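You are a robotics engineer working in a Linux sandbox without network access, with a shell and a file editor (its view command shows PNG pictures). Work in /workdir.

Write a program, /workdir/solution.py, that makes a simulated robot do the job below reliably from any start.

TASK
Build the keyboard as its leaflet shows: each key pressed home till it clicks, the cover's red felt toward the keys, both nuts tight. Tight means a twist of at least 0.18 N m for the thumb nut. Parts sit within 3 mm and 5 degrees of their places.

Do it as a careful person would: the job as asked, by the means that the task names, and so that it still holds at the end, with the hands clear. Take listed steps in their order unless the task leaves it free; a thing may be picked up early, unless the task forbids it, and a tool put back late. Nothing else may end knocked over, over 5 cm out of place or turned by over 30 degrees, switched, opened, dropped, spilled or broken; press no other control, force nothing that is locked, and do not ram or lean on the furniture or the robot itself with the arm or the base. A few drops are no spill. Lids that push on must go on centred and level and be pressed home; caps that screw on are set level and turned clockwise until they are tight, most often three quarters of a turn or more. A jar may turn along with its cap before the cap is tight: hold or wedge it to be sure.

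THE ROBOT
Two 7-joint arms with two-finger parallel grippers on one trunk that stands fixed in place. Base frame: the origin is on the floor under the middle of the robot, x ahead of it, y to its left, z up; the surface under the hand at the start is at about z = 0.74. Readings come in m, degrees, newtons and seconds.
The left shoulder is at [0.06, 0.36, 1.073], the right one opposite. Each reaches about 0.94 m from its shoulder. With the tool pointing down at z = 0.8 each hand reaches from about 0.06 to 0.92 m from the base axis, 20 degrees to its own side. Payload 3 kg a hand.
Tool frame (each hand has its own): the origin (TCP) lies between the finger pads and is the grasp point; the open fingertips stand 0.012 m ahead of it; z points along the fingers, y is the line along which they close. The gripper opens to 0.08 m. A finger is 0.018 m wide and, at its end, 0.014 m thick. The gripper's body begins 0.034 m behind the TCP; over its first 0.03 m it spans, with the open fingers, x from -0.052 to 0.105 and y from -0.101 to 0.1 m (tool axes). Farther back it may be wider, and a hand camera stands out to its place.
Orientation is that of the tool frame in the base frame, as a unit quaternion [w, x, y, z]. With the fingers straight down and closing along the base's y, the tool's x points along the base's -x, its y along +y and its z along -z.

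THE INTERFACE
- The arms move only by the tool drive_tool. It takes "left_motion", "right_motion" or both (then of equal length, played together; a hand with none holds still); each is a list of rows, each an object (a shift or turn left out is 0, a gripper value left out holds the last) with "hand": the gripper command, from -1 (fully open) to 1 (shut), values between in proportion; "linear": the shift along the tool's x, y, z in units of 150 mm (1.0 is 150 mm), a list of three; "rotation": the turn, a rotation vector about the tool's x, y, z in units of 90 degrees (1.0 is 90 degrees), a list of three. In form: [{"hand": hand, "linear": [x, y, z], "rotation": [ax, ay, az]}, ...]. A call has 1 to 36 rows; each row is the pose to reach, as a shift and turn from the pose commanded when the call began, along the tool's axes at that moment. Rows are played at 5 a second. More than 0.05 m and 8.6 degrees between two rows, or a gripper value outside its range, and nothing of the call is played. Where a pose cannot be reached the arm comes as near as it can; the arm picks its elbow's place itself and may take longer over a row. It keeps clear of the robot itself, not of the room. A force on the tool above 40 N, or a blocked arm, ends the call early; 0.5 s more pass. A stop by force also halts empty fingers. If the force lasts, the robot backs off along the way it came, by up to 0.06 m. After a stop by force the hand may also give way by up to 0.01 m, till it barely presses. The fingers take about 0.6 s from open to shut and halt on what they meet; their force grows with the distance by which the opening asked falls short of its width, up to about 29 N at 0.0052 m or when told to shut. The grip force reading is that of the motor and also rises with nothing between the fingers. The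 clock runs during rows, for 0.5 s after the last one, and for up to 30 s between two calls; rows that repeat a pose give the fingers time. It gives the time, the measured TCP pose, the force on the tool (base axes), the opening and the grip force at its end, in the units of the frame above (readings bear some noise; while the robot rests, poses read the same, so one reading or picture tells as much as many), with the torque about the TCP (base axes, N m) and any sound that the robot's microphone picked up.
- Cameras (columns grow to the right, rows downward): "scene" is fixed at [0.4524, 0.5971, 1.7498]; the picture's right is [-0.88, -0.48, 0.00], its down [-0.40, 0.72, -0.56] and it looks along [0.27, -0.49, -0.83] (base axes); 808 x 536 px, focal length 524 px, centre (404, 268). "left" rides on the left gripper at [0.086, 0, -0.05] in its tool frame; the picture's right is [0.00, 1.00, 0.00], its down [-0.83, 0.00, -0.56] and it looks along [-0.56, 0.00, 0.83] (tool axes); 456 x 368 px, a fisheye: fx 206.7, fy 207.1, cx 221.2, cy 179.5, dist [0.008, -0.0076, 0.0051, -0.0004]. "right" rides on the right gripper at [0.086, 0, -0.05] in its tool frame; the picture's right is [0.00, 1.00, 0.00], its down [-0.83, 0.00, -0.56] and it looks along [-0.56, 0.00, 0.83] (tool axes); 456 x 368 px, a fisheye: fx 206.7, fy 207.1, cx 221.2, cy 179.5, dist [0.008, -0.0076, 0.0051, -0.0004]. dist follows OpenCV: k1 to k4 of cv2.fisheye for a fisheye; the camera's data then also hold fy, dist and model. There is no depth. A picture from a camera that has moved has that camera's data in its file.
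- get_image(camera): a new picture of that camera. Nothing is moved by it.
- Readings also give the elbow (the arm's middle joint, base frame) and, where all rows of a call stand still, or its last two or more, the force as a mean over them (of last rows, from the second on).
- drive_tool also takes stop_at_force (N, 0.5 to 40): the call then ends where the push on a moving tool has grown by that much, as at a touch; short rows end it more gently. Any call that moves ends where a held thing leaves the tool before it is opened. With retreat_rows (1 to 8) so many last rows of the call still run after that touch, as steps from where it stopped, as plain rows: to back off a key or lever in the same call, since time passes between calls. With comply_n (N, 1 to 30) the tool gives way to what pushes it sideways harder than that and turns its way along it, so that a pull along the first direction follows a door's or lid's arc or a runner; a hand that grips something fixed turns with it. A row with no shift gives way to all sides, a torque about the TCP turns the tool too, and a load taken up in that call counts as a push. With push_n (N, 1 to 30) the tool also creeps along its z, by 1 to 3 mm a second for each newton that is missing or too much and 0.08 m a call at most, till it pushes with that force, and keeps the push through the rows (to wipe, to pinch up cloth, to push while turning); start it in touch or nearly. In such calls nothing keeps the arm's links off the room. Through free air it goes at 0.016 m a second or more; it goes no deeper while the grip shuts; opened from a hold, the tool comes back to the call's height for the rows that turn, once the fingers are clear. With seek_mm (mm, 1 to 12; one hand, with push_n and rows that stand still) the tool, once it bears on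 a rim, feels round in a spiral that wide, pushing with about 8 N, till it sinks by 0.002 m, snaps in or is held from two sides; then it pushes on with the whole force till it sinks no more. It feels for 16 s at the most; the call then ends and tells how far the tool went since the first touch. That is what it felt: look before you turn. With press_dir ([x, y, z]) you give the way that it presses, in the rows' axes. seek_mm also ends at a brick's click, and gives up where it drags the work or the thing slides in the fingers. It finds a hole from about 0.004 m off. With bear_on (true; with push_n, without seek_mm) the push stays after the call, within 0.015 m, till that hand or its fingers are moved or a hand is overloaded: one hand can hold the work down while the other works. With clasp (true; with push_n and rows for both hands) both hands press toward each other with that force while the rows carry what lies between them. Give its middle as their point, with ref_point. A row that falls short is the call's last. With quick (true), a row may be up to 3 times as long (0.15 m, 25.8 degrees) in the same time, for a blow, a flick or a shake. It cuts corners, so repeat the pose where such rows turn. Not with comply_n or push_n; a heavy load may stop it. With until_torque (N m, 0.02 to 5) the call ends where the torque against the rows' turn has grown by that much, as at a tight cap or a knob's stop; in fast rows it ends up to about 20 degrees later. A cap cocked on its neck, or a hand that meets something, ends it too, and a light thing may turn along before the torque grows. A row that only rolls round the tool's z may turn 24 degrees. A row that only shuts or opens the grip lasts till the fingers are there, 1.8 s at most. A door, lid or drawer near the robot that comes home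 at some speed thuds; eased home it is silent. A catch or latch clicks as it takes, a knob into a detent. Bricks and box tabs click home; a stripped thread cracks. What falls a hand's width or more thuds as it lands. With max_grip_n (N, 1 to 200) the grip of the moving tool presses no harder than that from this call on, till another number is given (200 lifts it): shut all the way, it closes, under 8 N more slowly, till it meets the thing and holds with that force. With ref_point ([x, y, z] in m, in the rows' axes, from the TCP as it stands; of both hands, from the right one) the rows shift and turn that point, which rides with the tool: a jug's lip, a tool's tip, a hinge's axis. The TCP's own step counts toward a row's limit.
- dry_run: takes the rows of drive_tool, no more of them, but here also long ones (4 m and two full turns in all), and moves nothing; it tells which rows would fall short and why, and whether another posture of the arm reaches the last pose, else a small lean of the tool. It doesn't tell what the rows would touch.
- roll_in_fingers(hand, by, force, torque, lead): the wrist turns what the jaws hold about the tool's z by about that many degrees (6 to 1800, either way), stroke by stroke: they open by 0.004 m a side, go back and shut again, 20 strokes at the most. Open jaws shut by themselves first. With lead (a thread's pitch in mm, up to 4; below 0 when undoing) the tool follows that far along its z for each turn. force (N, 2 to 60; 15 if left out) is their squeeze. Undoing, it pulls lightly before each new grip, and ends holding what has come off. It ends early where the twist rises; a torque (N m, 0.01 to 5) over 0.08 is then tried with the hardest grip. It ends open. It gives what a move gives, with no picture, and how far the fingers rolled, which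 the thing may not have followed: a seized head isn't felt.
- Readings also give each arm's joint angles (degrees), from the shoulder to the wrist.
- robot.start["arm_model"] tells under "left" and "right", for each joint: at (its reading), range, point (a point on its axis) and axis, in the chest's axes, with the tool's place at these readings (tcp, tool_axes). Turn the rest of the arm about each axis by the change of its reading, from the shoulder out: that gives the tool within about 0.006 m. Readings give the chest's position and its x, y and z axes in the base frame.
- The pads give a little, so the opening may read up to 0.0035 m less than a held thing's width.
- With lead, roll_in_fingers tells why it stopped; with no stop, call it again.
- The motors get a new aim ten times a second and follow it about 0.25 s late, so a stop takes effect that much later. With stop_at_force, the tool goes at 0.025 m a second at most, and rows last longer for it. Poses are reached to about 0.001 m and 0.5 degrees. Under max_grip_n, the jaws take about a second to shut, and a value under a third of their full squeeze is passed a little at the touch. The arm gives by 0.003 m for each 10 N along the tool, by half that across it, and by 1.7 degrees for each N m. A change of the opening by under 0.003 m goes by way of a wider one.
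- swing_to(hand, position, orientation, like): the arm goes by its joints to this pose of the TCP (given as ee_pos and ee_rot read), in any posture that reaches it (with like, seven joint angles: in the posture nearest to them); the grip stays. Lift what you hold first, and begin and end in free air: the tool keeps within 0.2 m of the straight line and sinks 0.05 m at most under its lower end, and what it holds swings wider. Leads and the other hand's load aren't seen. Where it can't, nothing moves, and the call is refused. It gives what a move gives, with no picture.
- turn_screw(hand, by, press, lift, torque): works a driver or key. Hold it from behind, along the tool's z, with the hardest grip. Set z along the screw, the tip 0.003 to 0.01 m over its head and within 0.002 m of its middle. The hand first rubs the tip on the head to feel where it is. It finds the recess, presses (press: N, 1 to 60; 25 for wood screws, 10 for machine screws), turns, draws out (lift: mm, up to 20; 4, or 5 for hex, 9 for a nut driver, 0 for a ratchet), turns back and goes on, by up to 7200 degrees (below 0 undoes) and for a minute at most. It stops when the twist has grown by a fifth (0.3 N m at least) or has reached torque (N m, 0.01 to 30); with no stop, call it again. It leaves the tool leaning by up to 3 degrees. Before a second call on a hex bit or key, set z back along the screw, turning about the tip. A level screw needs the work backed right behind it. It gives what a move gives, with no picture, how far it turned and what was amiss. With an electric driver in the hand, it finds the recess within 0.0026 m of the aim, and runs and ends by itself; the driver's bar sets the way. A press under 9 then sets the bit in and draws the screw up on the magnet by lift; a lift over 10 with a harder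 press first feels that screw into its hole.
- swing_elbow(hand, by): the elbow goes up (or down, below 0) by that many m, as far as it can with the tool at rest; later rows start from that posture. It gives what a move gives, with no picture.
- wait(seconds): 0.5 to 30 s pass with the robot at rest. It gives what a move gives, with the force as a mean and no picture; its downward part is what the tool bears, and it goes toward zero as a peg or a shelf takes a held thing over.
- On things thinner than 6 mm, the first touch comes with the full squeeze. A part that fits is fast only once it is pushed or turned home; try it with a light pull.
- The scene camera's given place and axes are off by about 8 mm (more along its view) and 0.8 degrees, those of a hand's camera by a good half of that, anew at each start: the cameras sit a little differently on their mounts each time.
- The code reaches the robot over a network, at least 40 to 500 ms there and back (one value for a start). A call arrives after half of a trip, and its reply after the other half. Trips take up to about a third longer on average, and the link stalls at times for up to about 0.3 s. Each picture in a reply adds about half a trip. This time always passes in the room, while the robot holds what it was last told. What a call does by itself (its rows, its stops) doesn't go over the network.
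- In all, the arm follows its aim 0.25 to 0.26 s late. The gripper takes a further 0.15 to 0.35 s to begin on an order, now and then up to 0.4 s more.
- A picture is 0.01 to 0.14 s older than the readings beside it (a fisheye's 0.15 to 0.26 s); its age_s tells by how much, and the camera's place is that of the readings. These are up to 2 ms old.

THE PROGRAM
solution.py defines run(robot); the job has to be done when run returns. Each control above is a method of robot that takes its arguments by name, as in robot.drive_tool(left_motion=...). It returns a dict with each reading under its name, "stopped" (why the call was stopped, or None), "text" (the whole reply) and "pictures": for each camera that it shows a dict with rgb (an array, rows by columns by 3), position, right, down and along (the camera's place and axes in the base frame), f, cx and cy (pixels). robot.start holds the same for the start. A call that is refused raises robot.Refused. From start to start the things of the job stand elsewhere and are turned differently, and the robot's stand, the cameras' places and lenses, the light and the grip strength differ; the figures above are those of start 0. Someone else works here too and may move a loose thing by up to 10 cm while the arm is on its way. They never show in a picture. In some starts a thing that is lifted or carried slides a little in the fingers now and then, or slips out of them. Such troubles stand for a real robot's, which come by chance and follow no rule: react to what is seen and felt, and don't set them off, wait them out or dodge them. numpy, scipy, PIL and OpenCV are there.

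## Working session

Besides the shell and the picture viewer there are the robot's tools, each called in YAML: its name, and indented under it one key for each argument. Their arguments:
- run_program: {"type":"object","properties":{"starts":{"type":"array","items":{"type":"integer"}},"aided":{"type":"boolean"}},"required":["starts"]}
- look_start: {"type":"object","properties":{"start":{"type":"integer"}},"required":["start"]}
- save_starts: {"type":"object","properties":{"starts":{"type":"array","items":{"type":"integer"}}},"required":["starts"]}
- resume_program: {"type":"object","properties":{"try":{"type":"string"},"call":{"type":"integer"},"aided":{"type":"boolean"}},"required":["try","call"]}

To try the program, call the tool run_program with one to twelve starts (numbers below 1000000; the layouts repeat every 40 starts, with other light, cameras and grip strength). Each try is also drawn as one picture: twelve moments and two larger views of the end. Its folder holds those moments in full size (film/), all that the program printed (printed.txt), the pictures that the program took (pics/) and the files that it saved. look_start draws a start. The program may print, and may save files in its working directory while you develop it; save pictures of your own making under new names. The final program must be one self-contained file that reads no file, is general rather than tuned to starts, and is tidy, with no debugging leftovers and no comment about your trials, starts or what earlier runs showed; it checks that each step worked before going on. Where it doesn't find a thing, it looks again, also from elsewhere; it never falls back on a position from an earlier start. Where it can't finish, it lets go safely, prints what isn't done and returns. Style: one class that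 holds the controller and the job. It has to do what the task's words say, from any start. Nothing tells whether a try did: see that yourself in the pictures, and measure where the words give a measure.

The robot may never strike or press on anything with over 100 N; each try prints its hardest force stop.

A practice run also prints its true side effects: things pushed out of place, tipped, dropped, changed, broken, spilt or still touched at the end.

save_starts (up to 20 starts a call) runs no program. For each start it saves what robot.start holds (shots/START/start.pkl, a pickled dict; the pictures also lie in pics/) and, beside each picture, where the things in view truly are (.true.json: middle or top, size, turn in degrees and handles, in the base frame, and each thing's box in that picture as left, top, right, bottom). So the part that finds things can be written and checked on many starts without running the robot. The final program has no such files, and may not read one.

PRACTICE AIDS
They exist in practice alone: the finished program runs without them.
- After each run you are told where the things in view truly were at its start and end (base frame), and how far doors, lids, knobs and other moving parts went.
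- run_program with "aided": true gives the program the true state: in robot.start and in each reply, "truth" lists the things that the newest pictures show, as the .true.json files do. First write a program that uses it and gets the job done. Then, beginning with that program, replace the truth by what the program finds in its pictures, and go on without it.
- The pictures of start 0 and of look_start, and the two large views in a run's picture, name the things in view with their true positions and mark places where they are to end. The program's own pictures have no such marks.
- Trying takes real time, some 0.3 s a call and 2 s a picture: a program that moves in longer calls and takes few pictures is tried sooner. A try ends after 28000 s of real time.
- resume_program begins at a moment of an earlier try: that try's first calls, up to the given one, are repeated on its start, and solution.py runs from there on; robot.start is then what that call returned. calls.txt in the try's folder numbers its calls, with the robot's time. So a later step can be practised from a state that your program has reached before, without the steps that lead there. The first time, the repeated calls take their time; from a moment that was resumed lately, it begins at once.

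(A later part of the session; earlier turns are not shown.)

View /workdir/v/a.png

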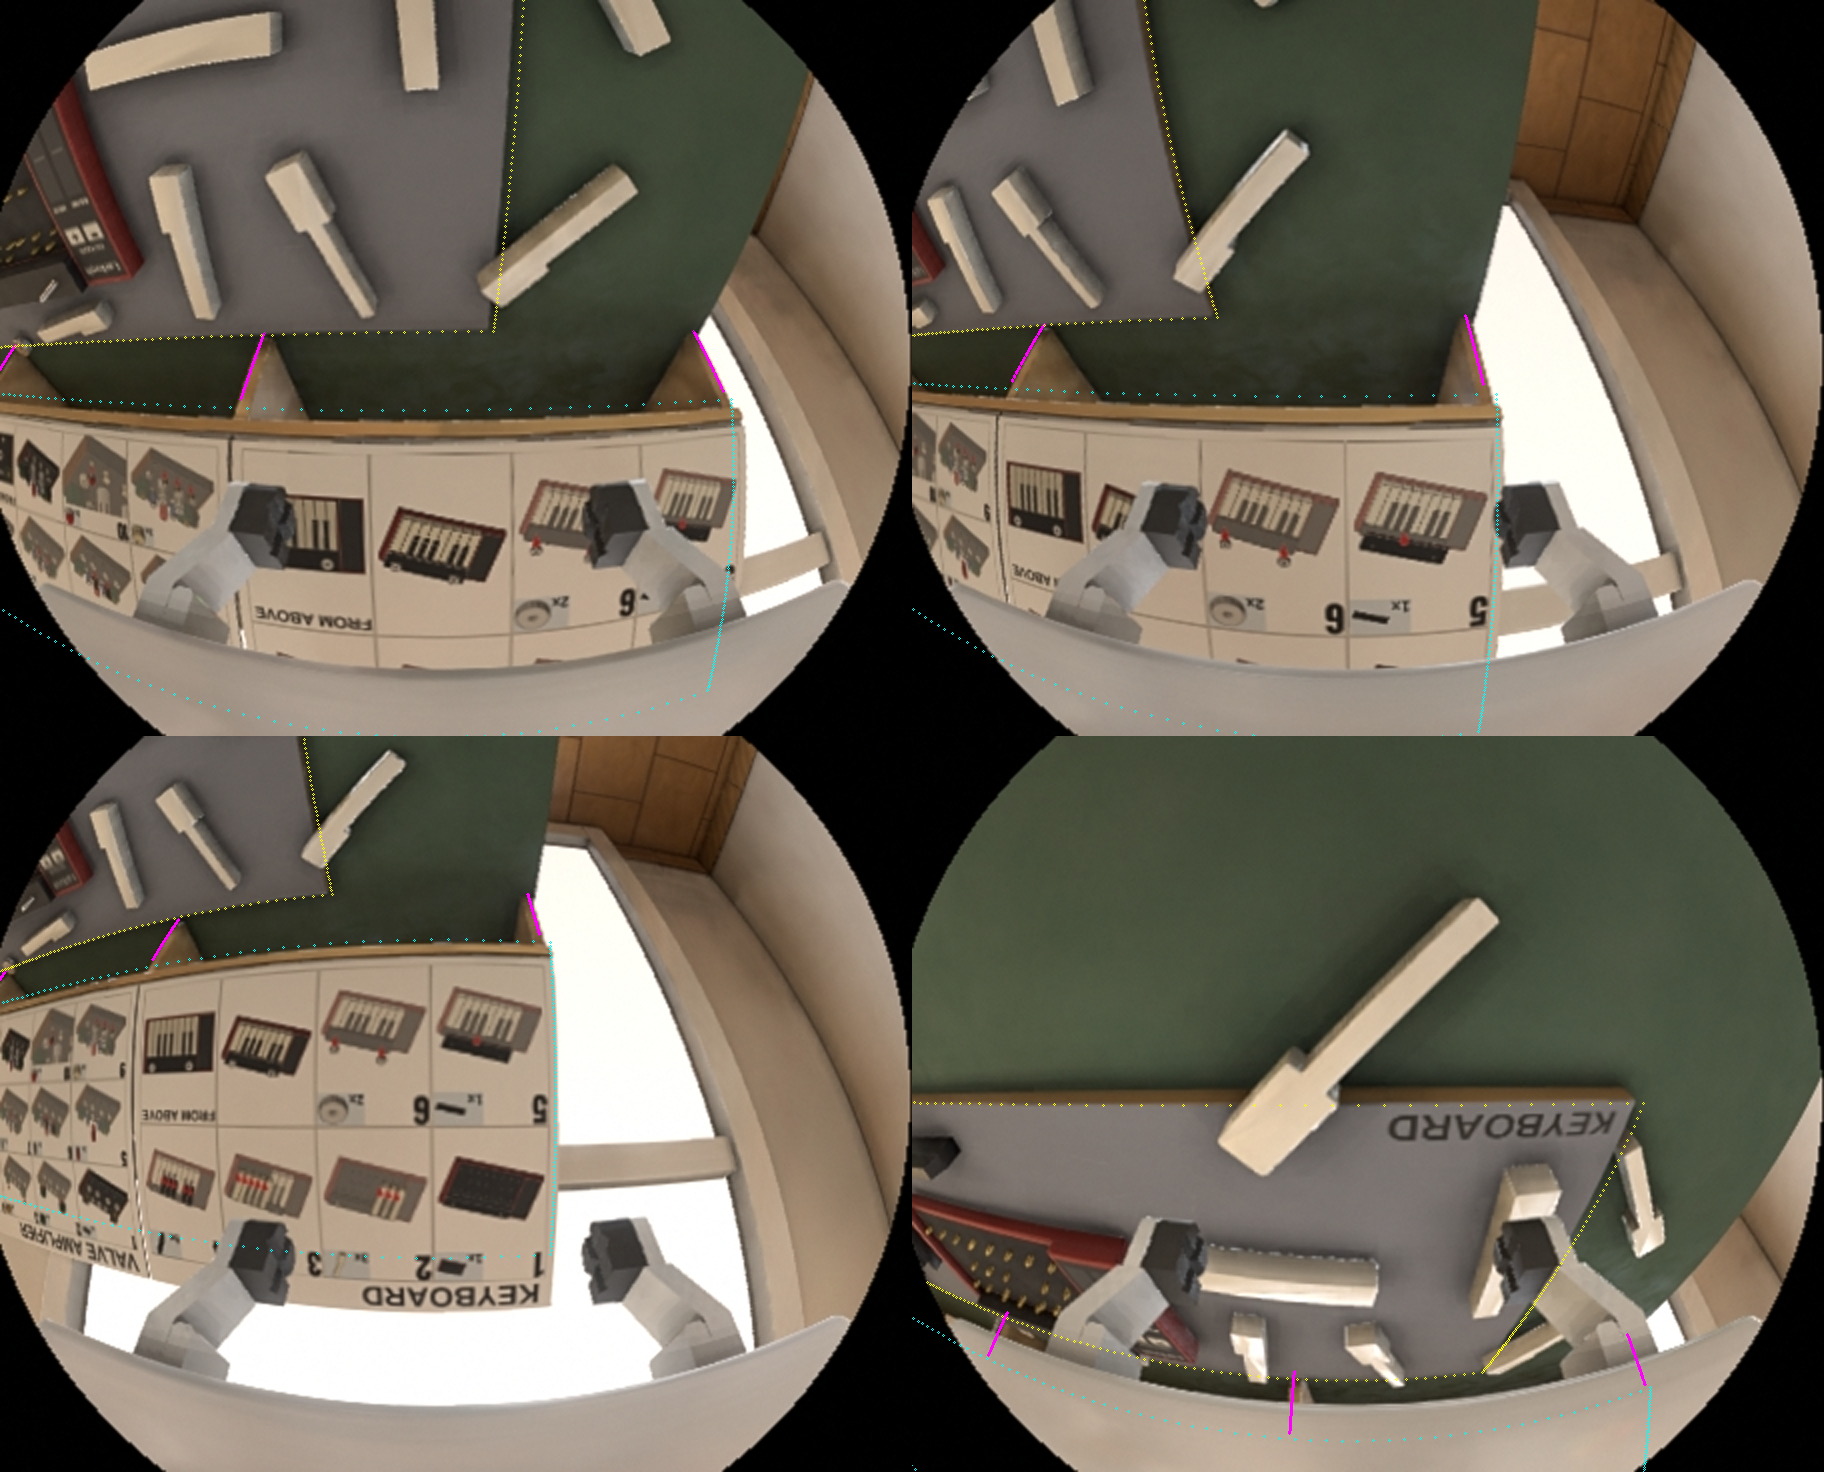

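```bash
cd /workdir && ls && cat src/a_head.py src/b_geom.py && cat lib0.py lib1.py cam.py
```

```text
ba1.py
ba2.py
baseviews.pkl
cal0.pkl
cam.py
eng.py
geo1.py
geo2.py
geo3.py
lib0.py
lib1.py
pics
runs
shots
solution.py
src
start0
stats.py
stats2.py
t_fing.py
v
"""Builds the one-octave keyboard kit with two arms.

Everything is found with the hand cameras, by fitting solid models of the kit to the pictures.
Poses are 4 x 4 matrices; lengths are in metres, except in the kit's dimensions (mm).
The axes of the case and of every part: x toward the rear, y to the player's left, z up.
"""
import itertools
from types import SimpleNamespace as Record

import cv2
import numpy as np
from scipy import ndimage
from scipy.optimize import least_squares
from scipy.spatial import ConvexHull
from scipy.spatial.transform import Rotation

cv2.setNumThreads(1)

MM = 0.001
X, Y, Z = np.eye(3)


# ---------------------------------------------------------------- frames and solids

def unit(v):
    return v / (np.linalg.norm(v, axis=-1, keepdims=True) + 1e-12)


def shift(offset):
    pose = np.eye(4)
    pose[:3, 3] = offset
    return pose


def turn(axis, degrees=1.0):
    """The turn by the rotation vector axis * degrees."""
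    pose = np.eye(4)
    pose[:3, :3] = cv2.Rodrigues(np.radians(np.asarray(axis, float) * degrees))[0]
    return pose


def turn_of(pose):
    """The rotation vector of a pose, in degrees."""
    return Rotation.from_matrix(pose[:3, :3]).as_rotvec(degrees=True)


def turn_onto(a, b):
    """The shortest turn that takes direction a onto direction b."""
    normal = np.cross(a, b)
    return turn(unit(normal), np.degrees(np.arctan2(np.linalg.norm(normal), np.dot(a, b))))


def angle(a, b):
    return np.degrees(np.arccos(np.clip(unit(a) @ unit(b), -1, 1)))


def heading(v):
    return np.degrees(np.arctan2(v[1], v[0]))


def wrap(degrees):
    return (degrees + 180) % 360 - 180


def inverse(pose):
    result = np.eye(4)
    result[:3, :3] = pose[:3, :3].T
    result[:3, 3] = -pose[:3, :3].T @ pose[:3, 3]
    return result


def carry(pose, points):
    return points @ pose[:3, :3].T + pose[:3, 3]


def spun(pose, rotation):
    """The pose, turned about its own origin by a turn given in the outer axes."""
    result = pose.copy()
    result[:3, :3] = rotation[:3, :3] @ pose[:3, :3]
    return result


def gap(a, b):
    """How far two poses are apart: metres and degrees."""
    return np.linalg.norm(a[:3, 3] - b[:3, 3]), np.linalg.norm(turn_of(inverse(a) @ b))


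def box(xs, ys, zs):
    return np.array(list(itertools.product(xs, ys, zs)), float) * MM


def drum(x, y, radius, zs, sides=24):
    angles = np.linspace(0, 2 * np.pi, sides, endpoint=False)
    return np.array([(x + radius * np.cos(a), y + radius * np.sin(a), z)
                     for a in angles for z in zs]) * MM


def solid(*pieces, prints=(), spacing=3 * MM):
    """A union of convex pieces, each given by its corners, with points along its edges.

    prints are outlines (lists of corners) drawn on faces that look up.
    """
    planes, edges = [], []
    for corners in pieces:
        hull = ConvexHull(corners)
        normals = hull.equations[:, :3]
        planes.append(np.unique(hull.equations.round(7), axis=0))
        for face, neighbours in enumerate(hull.neighbors):
            for opposite, other in enumerate(neighbours):
                if other > face and normals[face] @ normals[other] < 0.9999:
                    ends = corners[np.delete(hull.simplices[face], opposite)]
                    edges.append((*ends, normals[face], normals[other]))
    for outline in prints:
        edges += [(a, b, Z, Z) for a, b in zip(outline, outline[1:])]
    points, along, faces, length = [], [], [], []
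    for a, b, first, second in edges:
        count = max(1, round(np.linalg.norm(b - a) / spacing))
        points += [a + (b - a) * (i + 0.5) / count for i in range(count)]
        along += [unit(b - a)] * count
        faces += [(first, second)] * count
        length += [np.linalg.norm(b - a) / count] * count
    points, along, faces, length = map(np.array, (points, along, faces, length))
    shape = Record(planes=np.vstack(planes), corners=np.vstack(pieces),
                   starts=np.cumsum([0] + [len(p) for p in planes[:-1]]))
    bend = np.sum(faces[:, 0] * faces[:, 1], axis=1)
    printed = bend > 0.9999
    real = np.ones(len(points), bool)
    for this, other in ((0, 1), (1, 0)):
        onward = unit(faces[:, other] - bend[:, None] * faces[:, this])
        real &= printed | ~contains(shape, points + (0.3 * onward - 0.02 * faces[:, this]) * MM)
    shape.points, shape.along, shape.faces = points[real], along[real], faces[real]
    shape.length, shape.sharp = length[real], (printed | (bend < 0.9))[real]
    return shape


def assembled(members):
    """One solid made of (solid, pose) members."""
    shape = Record()
    shape.planes = np.vstack([s.planes @ inverse(pose) for s, pose in members])
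    counts = np.cumsum([0] + [len(s.planes) for s, _ in members])
    shape.starts = np.concatenate([s.starts + n for (s, _), n in zip(members, counts)])
    for name in ("points", "corners"):
        setattr(shape, name, np.vstack([carry(pose, getattr(s, name)) for s, pose in members]))
    for name in ("along", "faces"):
        setattr(shape, name, np.vstack([getattr(s, name) @ pose[:3, :3].T for s, pose in members]))
    for name in ("length", "sharp"):
        setattr(shape, name, np.concatenate([getattr(s, name) for s, _ in members]))
    return shape


def distance_to(shape, points):
    """Roughly how far points lie outside a solid; below zero inside."""
    heights = points @ shape.planes[:, :3].T + shape.planes[:, 3]
    return np.maximum.reduceat(heights, shape.starts, axis=1).min(axis=1)


def contains(shape, points):
    return distance_to(shape, points) < 0


def hides(shape, eye, points, margin=-0.05 * MM):
    """Which points the solid, grown by margin, hides from the eye."""
    normals, offsets = shape.planes[:, :3], shape.planes[:, 3] - margin
    near, far = normals @ eye + offsets, points @ normals.T + offsets
    crossing = near / np.where(near == far, 1e-12, near - far)
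    enter = np.where(near > 0, np.where(far < 0, crossing, 2.0), 0.0)
    leave = np.where((near <= 0) & (far > 0), crossing, 1.0)
    return (np.maximum.reduceat(enter, shape.starts, axis=1)
            < np.minimum.reduceat(leave, shape.starts, axis=1)).any(axis=1)


import numpy as np, cv2
from scipy.spatial.transform import Rotation as Rot
def quatR(q): return Rot.from_quat([q[1],q[2],q[3],q[0]]).as_matrix()
def Rz(a): return Rot.from_euler('z',a,degrees=True).as_matrix()
def Ry(a): return Rot.from_euler('y',a,degrees=True).as_matrix()
def Rx(a): return Rot.from_euler('x',a,degrees=True).as_matrix()
DOWN=np.diag([-1.,1,-1])
class Ex:
    def __init__(s,robot):
        s.r=robot; s.s=robot.start
    def pose(s,h): return np.array(s.s[h+'_ee_pos']),quatR(s.s[h+'_ee_rot'])
    def rows(s,h,p,R,step=0.045,ang=8,grip=None):
        p0,R0=s.pose(h)
        d=R0.T@(np.array(p)-p0); rv=Rot.from_matrix(R0.T@R).as_rotvec(degrees=True)
        n=int(max(1,np.ceil(np.linalg.norm(d)/step),np.ceil(np.linalg.norm(rv)/ang)))
        rows=[{'linear':list(d*(i+1)/n/.15),'rotation':list(rv*(i+1)/n/90)} for i in range(n)]
        if grip is not None:
            for r in rows: r['hand']=grip
        return rows
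    def move(s,h,p,R,step=0.045,ang=8,grip=None,hold=1,**kw):
        rows=s.rows(h,p,R,step,ang,grip)
        rows+= [rows[-1]]*hold
        s.s=s.r.drive_tool(**{h+'_motion':rows},**kw)
        q,Q=s.pose(h)
        print('move',h,np.round(p,4),'err',np.round((q-p)*1000,1),np.round(Rot.from_matrix(Q@R.T).as_rotvec(degrees=True),2),s.s['stopped'],s.s['time_s'],list(s.s.get('pictures',{})))
        return s.s
    def grip(s,h,g,**kw):
        s.s=s.r.drive_tool(**{h+'_motion':[{'hand':g}]*2},**kw)
        print('grip',s.s[h+'_width'],s.s[h+'_finger_force'],s.s['time_s'])
    def pic(s,c):
        r=s.r.get_image(camera=c); return r
import pickle,time,os
SH={'left':np.array([0.06,0.36,1.073]),'right':np.array([0.06,-0.36,1.073])}
SG={'left':1,'right':-1}
class Ex2(Ex):
    def __init__(s,robot):
        super().__init__(robot); s.shots=[]; s.truth={}
        s.note(robot.start)
        for c in ('left','right'): s.shots.append((c,s.state(),robot.start['pictures'][c],robot.start.get('truth'),'start'))
    def state(s): return {k:v for k,v in s.s.items() if k!='pictures'}
    def note(s,r):
        for t in r.get('truth') or []: s.truth[(t['name'],tuple(np.round(t['centre'],2)))]=t
    def az(s,h,p): return np.degrees(np.arctan2(p[1]-SH[h][1],p[0]-SH[h][0]))
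    def split(s,h,p,R):
        tilt=Rot.align_vectors([R[:,2]],[[0,0,-1]])[0]
        Y=tilt.inv().as_matrix()@R@DOWN.T
        yaw=np.degrees(np.arctan2(Y[1,0],Y[0,0])); mid=s.az(h,p)-45*SG[h]
        return tilt.as_rotvec(),mid+(yaw-mid+180)%360-180, abs((yaw-mid+180)%360-180)
    def reach(s,h,p,R):
        z=R[:,2]; f=np.array(p)-z*0.2072-SH[h]; u=f-z*(f@z); u/=np.linalg.norm(u)
        return np.linalg.norm(f-0.088*u)
    def path(s,h,p,R,n=None):
        p0,R0=s.pose(h); t0,y0,_=s.split(h,p0,R0); t1,y1,_=s.split(h,p,R)
        m=int(np.ceil(max(2,1.5*np.linalg.norm(p-p0)/0.1,1.5*(abs(y1-y0)+np.degrees(np.linalg.norm(t1-t0)))/24)))
        if n is None: return m
        rows=[];prev=np.zeros(3)
        for i in range(1,n+1):
            a=i/n;a=a*a*(3-2*a)
            Ri=Rot.from_rotvec(t0+(t1-t0)*a).as_matrix()@Rz(y0+(y1-y0)*a)@DOWN
            rv=Rot.from_matrix(R0.T@Ri).as_rotvec(degrees=True); nr=np.linalg.norm(rv)
            if nr>1 and np.linalg.norm(rv*(1-360/nr)-prev)<np.linalg.norm(rv-prev): rv=rv*(1-360/nr)
            prev=rv
            rows.append({'linear':list(R0.T@(p-p0)*a/.15),'rotation':list(rv/90)})
        return rows
    def go(s,hold=2,**tg):
        tg={h:(np.array(p,float),R) for h,(p,R) in tg.items()}
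        n=max(s.path(h,*t) for h,t in tg.items())
        kw={}
        for h,t in tg.items():
            r=s.path(h,*t,n); kw[h+'_motion']=r+[r[-1]]*hold
        s.s=s.r.drive_tool(quick=True,**kw)
        for h,(p,R) in tg.items():
            q,Q=s.pose(h)
            print('go',h,np.round(p,3),n,'err',np.round((q-p)*1000,1),np.round(Rot.from_matrix(Q@R.T).as_rotvec(degrees=True),1),s.s['stopped'],s.s['time_s'],s.s[h+'_joint angles'],round(s.reach(h,p,R),3),round(s.split(h,p,R)[2]))
    def snap(s,h,tag=''):
        r=s.pic(h); s.note(r); s.shots.append((h,s.state(),r['pictures'][h],r.get('truth'),tag))
import numpy as np, cv2, pickle
from scipy.spatial.transform import Rotation as Rot
from lib0 import *
class View:
    def __init__(s,pic,delta=None):
        s.pic=pic; s.rgb=pic['rgb']; s.p0=np.array(pic['position']); R=np.array([pic['right'],pic['down'],pic['along']]).T
        u,_,vt=np.linalg.svd(R); s.R0=u@vt
        s.fx=pic['f']; s.fy=pic.get('fy',pic['f']); s.c=np.array([pic['cx'],pic['cy']]); s.k=pic.get('dist')
        s.set(np.zeros(6) if delta is None else delta)
    def set(s,d):
        s.p=s.p0+s.R0@d[:3]; s.R=s.R0@Rot.from_rotvec(d[3:6]).as_matrix()
        s.ex=d[6:] if len(d)>6 else np.zeros(3)
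    def proj(s,X):
        c=(np.asarray(X)-s.p)@s.R
        if s.k is None: return c[...,:2]/c[...,2:]*s.fx+s.c
        r=np.hypot(c[...,0],c[...,1])+1e-12; th=np.arctan2(r,c[...,2]); t2=th*th; k=s.k
        td=th*(1+t2*(k[0]+t2*(k[1]+t2*(k[2]+t2*k[3]))))*(1+s.ex[0])
        return c[...,:2]*(td/r)[...,None]*[s.fx,s.fy]+s.c+s.ex[1:3]
    def ray(s,uv):
        m=(np.asarray(uv,float)-s.c-s.ex[1:3])/[s.fx,s.fy]/(1+s.ex[0])
        if s.k is None:
            d=np.concatenate([m,np.ones_like(m[...,:1])],-1); return d@s.R.T
        td=np.linalg.norm(m,axis=-1)+1e-12; th=td.copy(); k=s.k
        for _ in range(5):
            t2=th*th; th=td/(1+t2*(k[0]+t2*(k[1]+t2*(k[2]+t2*k[3]))))
        d=np.concatenate([m*(np.sin(th)/td)[...,None],np.cos(th)[...,None]],-1)
        return d@s.R.T
    def onz(s,uv,z):
        d=s.ray(uv); return s.p+d*((z-s.p[2])/d[...,2])[...,None]
    def ortho(s,x0,x1,y0,y1,z,res=0.0005):
        # picture up = +x, right = -y
        xs=np.arange(x1,x0,-res); ys=np.arange(y1,y0,-res)
        X=np.stack(list(np.meshgrid(xs,ys,indexing='ij'))+[np.full((len(xs),len(ys)),z)],-1)
        uv=s.proj(X).astype(np.float32)
        return cv2.remap(s.rgb,uv[...,0],uv[...,1],cv2.INTER_CUBIC)
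def save(n,im,f=1):
    if f!=1: im=cv2.resize(im,None,fx=f,fy=f,interpolation=cv2.INTER_CUBIC)
    cv2.imwrite(f'/workdir/v/{n}.png',im[:,:,::-1] if im.ndim==3 else im)
```

```bash
cd /workdir && cat solution.py && cat eng.py && cat ba1.py && ls runs v | head -120
```

```text
import numpy as np, cv2
from scipy.spatial.transform import Rotation as Rot
def quatR(q): return Rot.from_quat([q[1],q[2],q[3],q[0]]).as_matrix()
def Rz(a): return Rot.from_euler('z',a,degrees=True).as_matrix()
def Ry(a): return Rot.from_euler('y',a,degrees=True).as_matrix()
def Rx(a): return Rot.from_euler('x',a,degrees=True).as_matrix()
DOWN=np.diag([-1.,1,-1])
class Ex:
    def __init__(s,robot):
        s.r=robot; s.s=robot.start
    def pose(s,h): return np.array(s.s[h+'_ee_pos']),quatR(s.s[h+'_ee_rot'])
    def rows(s,h,p,R,step=0.045,ang=8,grip=None):
        p0,R0=s.pose(h)
        d=R0.T@(np.array(p)-p0); rv=Rot.from_matrix(R0.T@R).as_rotvec(degrees=True)
        n=int(max(1,np.ceil(np.linalg.norm(d)/step),np.ceil(np.linalg.norm(rv)/ang)))
        rows=[{'linear':list(d*(i+1)/n/.15),'rotation':list(rv*(i+1)/n/90)} for i in range(n)]
        if grip is not None:
            for r in rows: r['hand']=grip
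        return rows
    def move(s,h,p,R,step=0.045,ang=8,grip=None,hold=1,**kw):
        rows=s.rows(h,p,R,step,ang,grip)
        rows+= [rows[-1]]*hold
        s.s=s.r.drive_tool(**{h+'_motion':rows},**kw)
        q,Q=s.pose(h)
        print('move',h,np.round(p,4),'err',np.round((q-p)*1000,1),np.round(Rot.from_matrix(Q@R.T).as_rotvec(degrees=True),2),s.s['stopped'],s.s['time_s'],list(s.s.get('pictures',{})))
        return s.s
    def grip(s,h,g,**kw):
        s.s=s.r.drive_tool(**{h+'_motion':[{'hand':g}]*2},**kw)
        print('grip',s.s[h+'_width'],s.s[h+'_finger_force'],s.s['time_s'])
    def pic(s,c):
        r=s.r.get_image(camera=c); return r
import pickle,time,os
SH={'left':np.array([0.06,0.36,1.073]),'right':np.array([0.06,-0.36,1.073])}
SG={'left':1,'right':-1}
class Ex2(Ex):
    def __init__(s,robot):
        super().__init__(robot); s.shots=[]; s.truth={}
        s.note(robot.start)
        for c in ('left','right'): s.shots.append((c,s.state(),robot.start['pictures'][c],robot.start.get('truth'),'start'))
    def state(s): return {k:v for k,v in s.s.items() if k!='pictures'}
    def note(s,r):
        for t in r.get('truth') or []: s.truth[(t['name'],tuple(np.round(t['centre'],2)))]=t
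    def az(s,h,p): return np.degrees(np.arctan2(p[1]-SH[h][1],p[0]-SH[h][0]))
    def split(s,h,p,R):
        tilt=Rot.align_vectors([R[:,2]],[[0,0,-1]])[0]
        Y=tilt.inv().as_matrix()@R@DOWN.T
        yaw=np.degrees(np.arctan2(Y[1,0],Y[0,0])); mid=s.az(h,p)-45*SG[h]
        return tilt.as_rotvec(),mid+(yaw-mid+180)%360-180, abs((yaw-mid+180)%360-180)
    def reach(s,h,p,R):
        z=R[:,2]; f=np.array(p)-z*0.2072-SH[h]; u=f-z*(f@z); u/=np.linalg.norm(u)
        return np.linalg.norm(f-0.088*u)
    def path(s,h,p,R,n=None):
        p0,R0=s.pose(h); t0,y0,_=s.split(h,p0,R0); t1,y1,_=s.split(h,p,R)
        m=int(np.ceil(max(2,1.5*np.linalg.norm(p-p0)/0.1,1.5*(abs(y1-y0)+np.degrees(np.linalg.norm(t1-t0)))/24)))
        if n is None: return m
        rows=[];prev=np.zeros(3)
        for i in range(1,n+1):
            a=i/n;a=a*a*(3-2*a)
            Ri=Rot.from_rotvec(t0+(t1-t0)*a).as_matrix()@Rz(y0+(y1-y0)*a)@DOWN
            rv=Rot.from_matrix(R0.T@Ri).as_rotvec(degrees=True); nr=np.linalg.norm(rv)
            if nr>1 and np.linalg.norm(rv*(1-360/nr)-prev)<np.linalg.norm(rv-prev): rv=rv*(1-360/nr)
            prev=rv
            rows.append({'linear':list(R0.T@(p-p0)*a/.15),'rotation':list(rv/90)})
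        return rows
    def go(s,hold=2,**tg):
        tg={h:(np.array(p,float),R) for h,(p,R) in tg.items()}
        n=max(s.path(h,*t) for h,t in tg.items())
        kw={}
        for h,t in tg.items():
            r=s.path(h,*t,n); kw[h+'_motion']=r+[r[-1]]*hold
        s.s=s.r.drive_tool(quick=True,**kw)
        for h,(p,R) in tg.items():
            q,Q=s.pose(h)
            print('go',h,np.round(p,3),n,'err',np.round((q-p)*1000,1),np.round(Rot.from_matrix(Q@R.T).as_rotvec(degrees=True),1),s.s['stopped'],s.s['time_s'],s.s[h+'_joint angles'],round(s.reach(h,p,R),3),round(s.split(h,p,R)[2]))
    def snap(s,h,tag=''):
        r=s.pic(h); s.note(r); s.shots.append((h,s.state(),r['pictures'][h],r.get('truth'),tag))
def run(robot):
    t0=time.time(); print('start',t0,os.uname(),os.cpu_count(),os.getcwd())
    e=Ex2(robot)
    for x,y,z in [(0.5,0.2,0.97),(0.7,0.2,0.97),(0.72,0.42,0.97),(0.5,0.42,0.97)]:
        e.go(left=((x,y-0.02,z),DOWN),right=((x,-y-0.04,z),DOWN)); e.snap('left','survey'); e.snap('right','survey')
    things=list(e.truth.values())
    park={'left':((0.42,0.45,1.0),DOWN),'right':((0.42,-0.45,1.0),DOWN)}
    for h,o in (('left','right'),('right','left')):
        e.go(**{o:park[o]})
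        e.go(**{h:((0.68,0.0*SG[h],0.90),DOWN)}); e.snap(h,'case')
        e.go(**{h:((0.66,0.04*SG[h],0.87),Rz(-80*SG[h])@DOWN)}); e.snap(h,'case')
        for t in things:
            c=np.array(t['centre'])
            if (c[1]>-0.0)!=(h=='left'): continue
            if t['tilt']<3 and np.random.rand()<(0.7 if 'white' in t['name'] else 0.4): continue
            a=np.radians(t['yaw']+(0 if 'cover' in t['name'] else 90)); side=np.array([-np.sin(a),np.cos(a),0])
            for k in (-1,1):
                p=c+side*0.06*k+[0.02,0,0]; p[2]=0.86; R=Rz(e.az(h,p))@DOWN
                while e.reach(h,p,R)>0.705 or p[0]>0.84: p[:2]-=0.01*(p[:2]-SH[h][:2])/np.linalg.norm(p[:2]-SH[h][:2])
                e.go(**{h:(p,R)}); e.snap(h,('part',t))
    r=robot.dry_run(left_motion=[{'linear':[0,0,-0.3]}],right_motion=[{'linear':[-6,0,0]}]); print(r)
    for d in (0.3,0.3,0.3,-0.3,-0.3,0.6,-0.6,1,-1):
        p0=np.array(e.s['right_ee_pos']); e.s=robot.drive_tool(right_motion=[{'linear':[d/150,d/150,0]}]*2); print(d,np.round(e.pose('right')[1].T@(e.s['right_ee_pos']-p0)*1000,1),e.s['time_s'])
    pickle.dump((e.shots,things),open('shots.pkl','wb')); print('real',time.time()-t0,time.time())
from types import SimpleNamespace as Record
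import cv2, numpy as np
from scipy.spatial import ConvexHull
from scipy.spatial.transform import Rotation
MM=0.001
def unit(v): return v/(np.linalg.norm(v,axis=-1,keepdims=True)+1e-12)
def box(x,y,z): return np.array([(a,b,c) for a in x for b in y for c in z],float)*MM
def drum(x,y,r,z,n=24): 
    a=np.arange(n)*2*np.pi/n
    return np.array([(x+r*np.cos(t),y+r*np.sin(t),c) for t in a for c in z])*MM
def edges(piece):
    hull=ConvexHull(piece); out=[]
    for i,(tri,nb) in enumerate(zip(hull.simplices,hull.neighbors)):
        for k,j in enumerate(nb):
            if j>i and hull.equations[i,:3]@hull.equations[j,:3]<0.9999:
                a,b=piece[np.delete(tri,k)]; out.append((a,b,hull.equations[i,:3],hull.equations[j,:3]))
    return out,np.unique(hull.equations.round(7),axis=0)
def blocked(planes,eye,pts,eps=0.0002):
    hit=np.zeros(len(pts),bool)
    for pl in planes:
        a=pl[:,:3]@eye+pl[:,3]+eps; b=pts@pl[:,:3].T+pl[:,3]+eps
        t=a/np.where(abs(a-b)<1e-12,1e-12,a-b)
        enter=np.where(a>0,np.where(b<0,t,2),0).max(1); leave=np.where((a<=0)&(b>0),t,1).min(1)
        hit|=enter<leave
    return hit
def measure(views,pieces,lines=(),rng=2.5,minlen=0.004,T=np.eye(4),verbose=True):
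    """per-edge displacement"""
    E=[];PL=[]
    for p in pieces:
        e,pl=edges(p);E+=e;PL.append(pl)
    E+=[(np.array(a)*MM,np.array(b)*MM,np.array([0,0,1.]),np.array([0,0,1.])) for a,b in lines]
    for a,b,n1,n2 in E:
        L=np.linalg.norm(b-a)
        if L<minlen: continue
        t=(b-a)/L; pts=a+np.linspace(.1,.9,12)[:,None]*(b-a); M=[];D=[];W=[]
        for v,Tv in views:
            eye=Tv[:3,:3].T@(v.p-Tv[:3,3]); ok=~blocked(PL,eye,pts)
            uv=v.proj(pts@Tv[:3,:3].T+Tv[:3,3]); ok&=(np.linalg.norm(uv-v.c,axis=1)<215)&(uv[:,1]>3)&((uv[:,1]<235)|((abs(uv[:,0]-221)<60)&(uv[:,1]<300)))
            if ok.sum()<4: continue
            p=pts[ok]; m=unit(np.cross(p[0]-eye,t)); px=np.linalg.norm(p-eye,axis=1).mean()/v.fx
            s=np.arange(-rng,rng+.01,0.1)*px
            uv=v.proj((p[:,None]+s[None,:,None]*m)@Tv[:3,:3].T+Tv[:3,3]).astype(np.float32)
            pr=cv2.remap(cv2.GaussianBlur(v.rgb.astype(np.float32),(0,0),.6),uv[...,0],uv[...,1],cv2.INTER_CUBIC).mean(0)
            g=np.linalg.norm(pr[6:]-pr[:-6],axis=1); j=g.argmax()
            if 0<j<len(g)-1 and g[j]>1.5: M.append(m);D.append(s[j+3]);W.append(1/px)
        if len(M)<2: continue
        M=np.array(M);D=np.array(D);W=np.array(W);w=W.copy()
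        for _ in range(8):
            A=(M*w[:,None]); H=A.T@A+np.eye(3)/0.003**2*.09; x=np.linalg.solve(H,A.T@(D*w)); r=(M@x-D)*W; w=W/np.sqrt(1+(r/.3)**2)
        sd=np.sqrt(np.diag(np.linalg.inv(H)))*.3
        f=lambda i:(f'{(a[i]+b[i])/2/MM:7.1f}->{((a[i]+b[i])/2+x[i])/MM:7.2f}({sd[i]/MM:.1f})' if abs(t[i])<.9 else f'[{min(a[i],b[i])/MM:6.1f},{max(a[i],b[i])/MM:6.1f}]      ')
        print(f(0),f(1),f(2),len(M),'%.2f'%np.median(abs(r)))
from cam import *
from scipy.optimize import least_squares
from scipy import ndimage as ni
S=pickle.load(open('runs/004_start0/shots.pkl','rb'))
B=[(s[0],View(s[2])) for s in S if s[4]=='base']
def px(u,v): return [0.82-v*.00025,0.09-u*.00025,0.765]
P=np.array([px(u,589) for u in (322,419,515,611,708,806,905,1002)]+[px(u,260) for u in (308,417,526,597,707,803,917,1000)]+[px(u,427) for u in (370,466,659,757,855)]+[px(u,212) for u in (368,465,659,756,855)])
def blobs(rgb):
    f=cv2.GaussianBlur(rgb.astype(np.float32),(0,0),0.6)
    y=np.minimum(f[...,0],f[...,1]*1.25)-f[...,2]*1.25
    y=np.where(f[...,1]>0.55*f[...,0],y,0)
    lab,n=ni.label(y>14)
    out=[]
    for i,sl in enumerate(ni.find_objects(lab)):
        m=lab[sl]==i+1
        if 4<=m.sum()<150:
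            yy,xx=np.nonzero(m); out.append([xx.mean()+sl[1].start,yy.mean()+sl[0].start])
    return np.array(out)
BL=[blobs(v.rgb) for h,v in B]
d={'left':np.zeros(9),'right':np.zeros(9)}
for it,thr in enumerate([6,5,3,2,2]):
    obs=[]
    for (h,v),b in zip(B,BL):
        v.set(d[h]); uv=v.proj(P)
        if it==0:
            D=b[None]-uv[:,None]; c=D.reshape(-1,2); c=c[np.linalg.norm(c,axis=1)<14]
            sc=[(np.linalg.norm(D-x,axis=2).min(1)<3).sum() for x in c]; uv=uv+c[np.argmax(sc)]
        D=np.linalg.norm(b[None]-uv[:,None],axis=2); j=D.argmin(1); ok=D.min(1)<thr
        obs.append((np.nonzero(ok)[0],b[j[ok]]))
    def res(x):
        r=[];Q=x[18:].reshape(-1,3)
        for (h,v),(i,uv) in zip(B,obs):
            v.set(x[:9] if h=='left' else x[9:18]); r.append((v.proj(Q[i])-uv).ravel())
        w=1e4 if it<4 else 0
        return np.concatenate(r+[x[6:9]*w,x[15:18]*w])
    x=np.concatenate([d['left'],d['right'],P.ravel()])
    o=least_squares(res,x,loss='soft_l1',f_scale=.5,x_scale='jac'); x=o.x
    d={'left':x[:9],'right':x[9:18]};P=x[18:].reshape(-1,3)
    print(it,[len(i) for i,_ in obs],np.std(o.fun))
    for h in d: print(h,np.round(d[h][:3]*1000,2),np.round(np.degrees(d[h][3:6]),3),d[h][6:])
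    if it==3: pickle.dump((d,P),open('cal0.pkl','wb')); print(np.round((P-[0.724,-0.05,0.752])*1000,2))
for (h,v),(i,uv) in zip(B,obs):
    v.set(d[h]); print(h,np.round((v.proj(P[i])-uv).mean(0),2),np.round((v.proj(P[i])-uv).std(0),2))
runs:
003_start0
004_start0
005_start13
005_start18
005_start2
005_start28
005_start35
005_start4

v:
a.png
b.png
c.png
```

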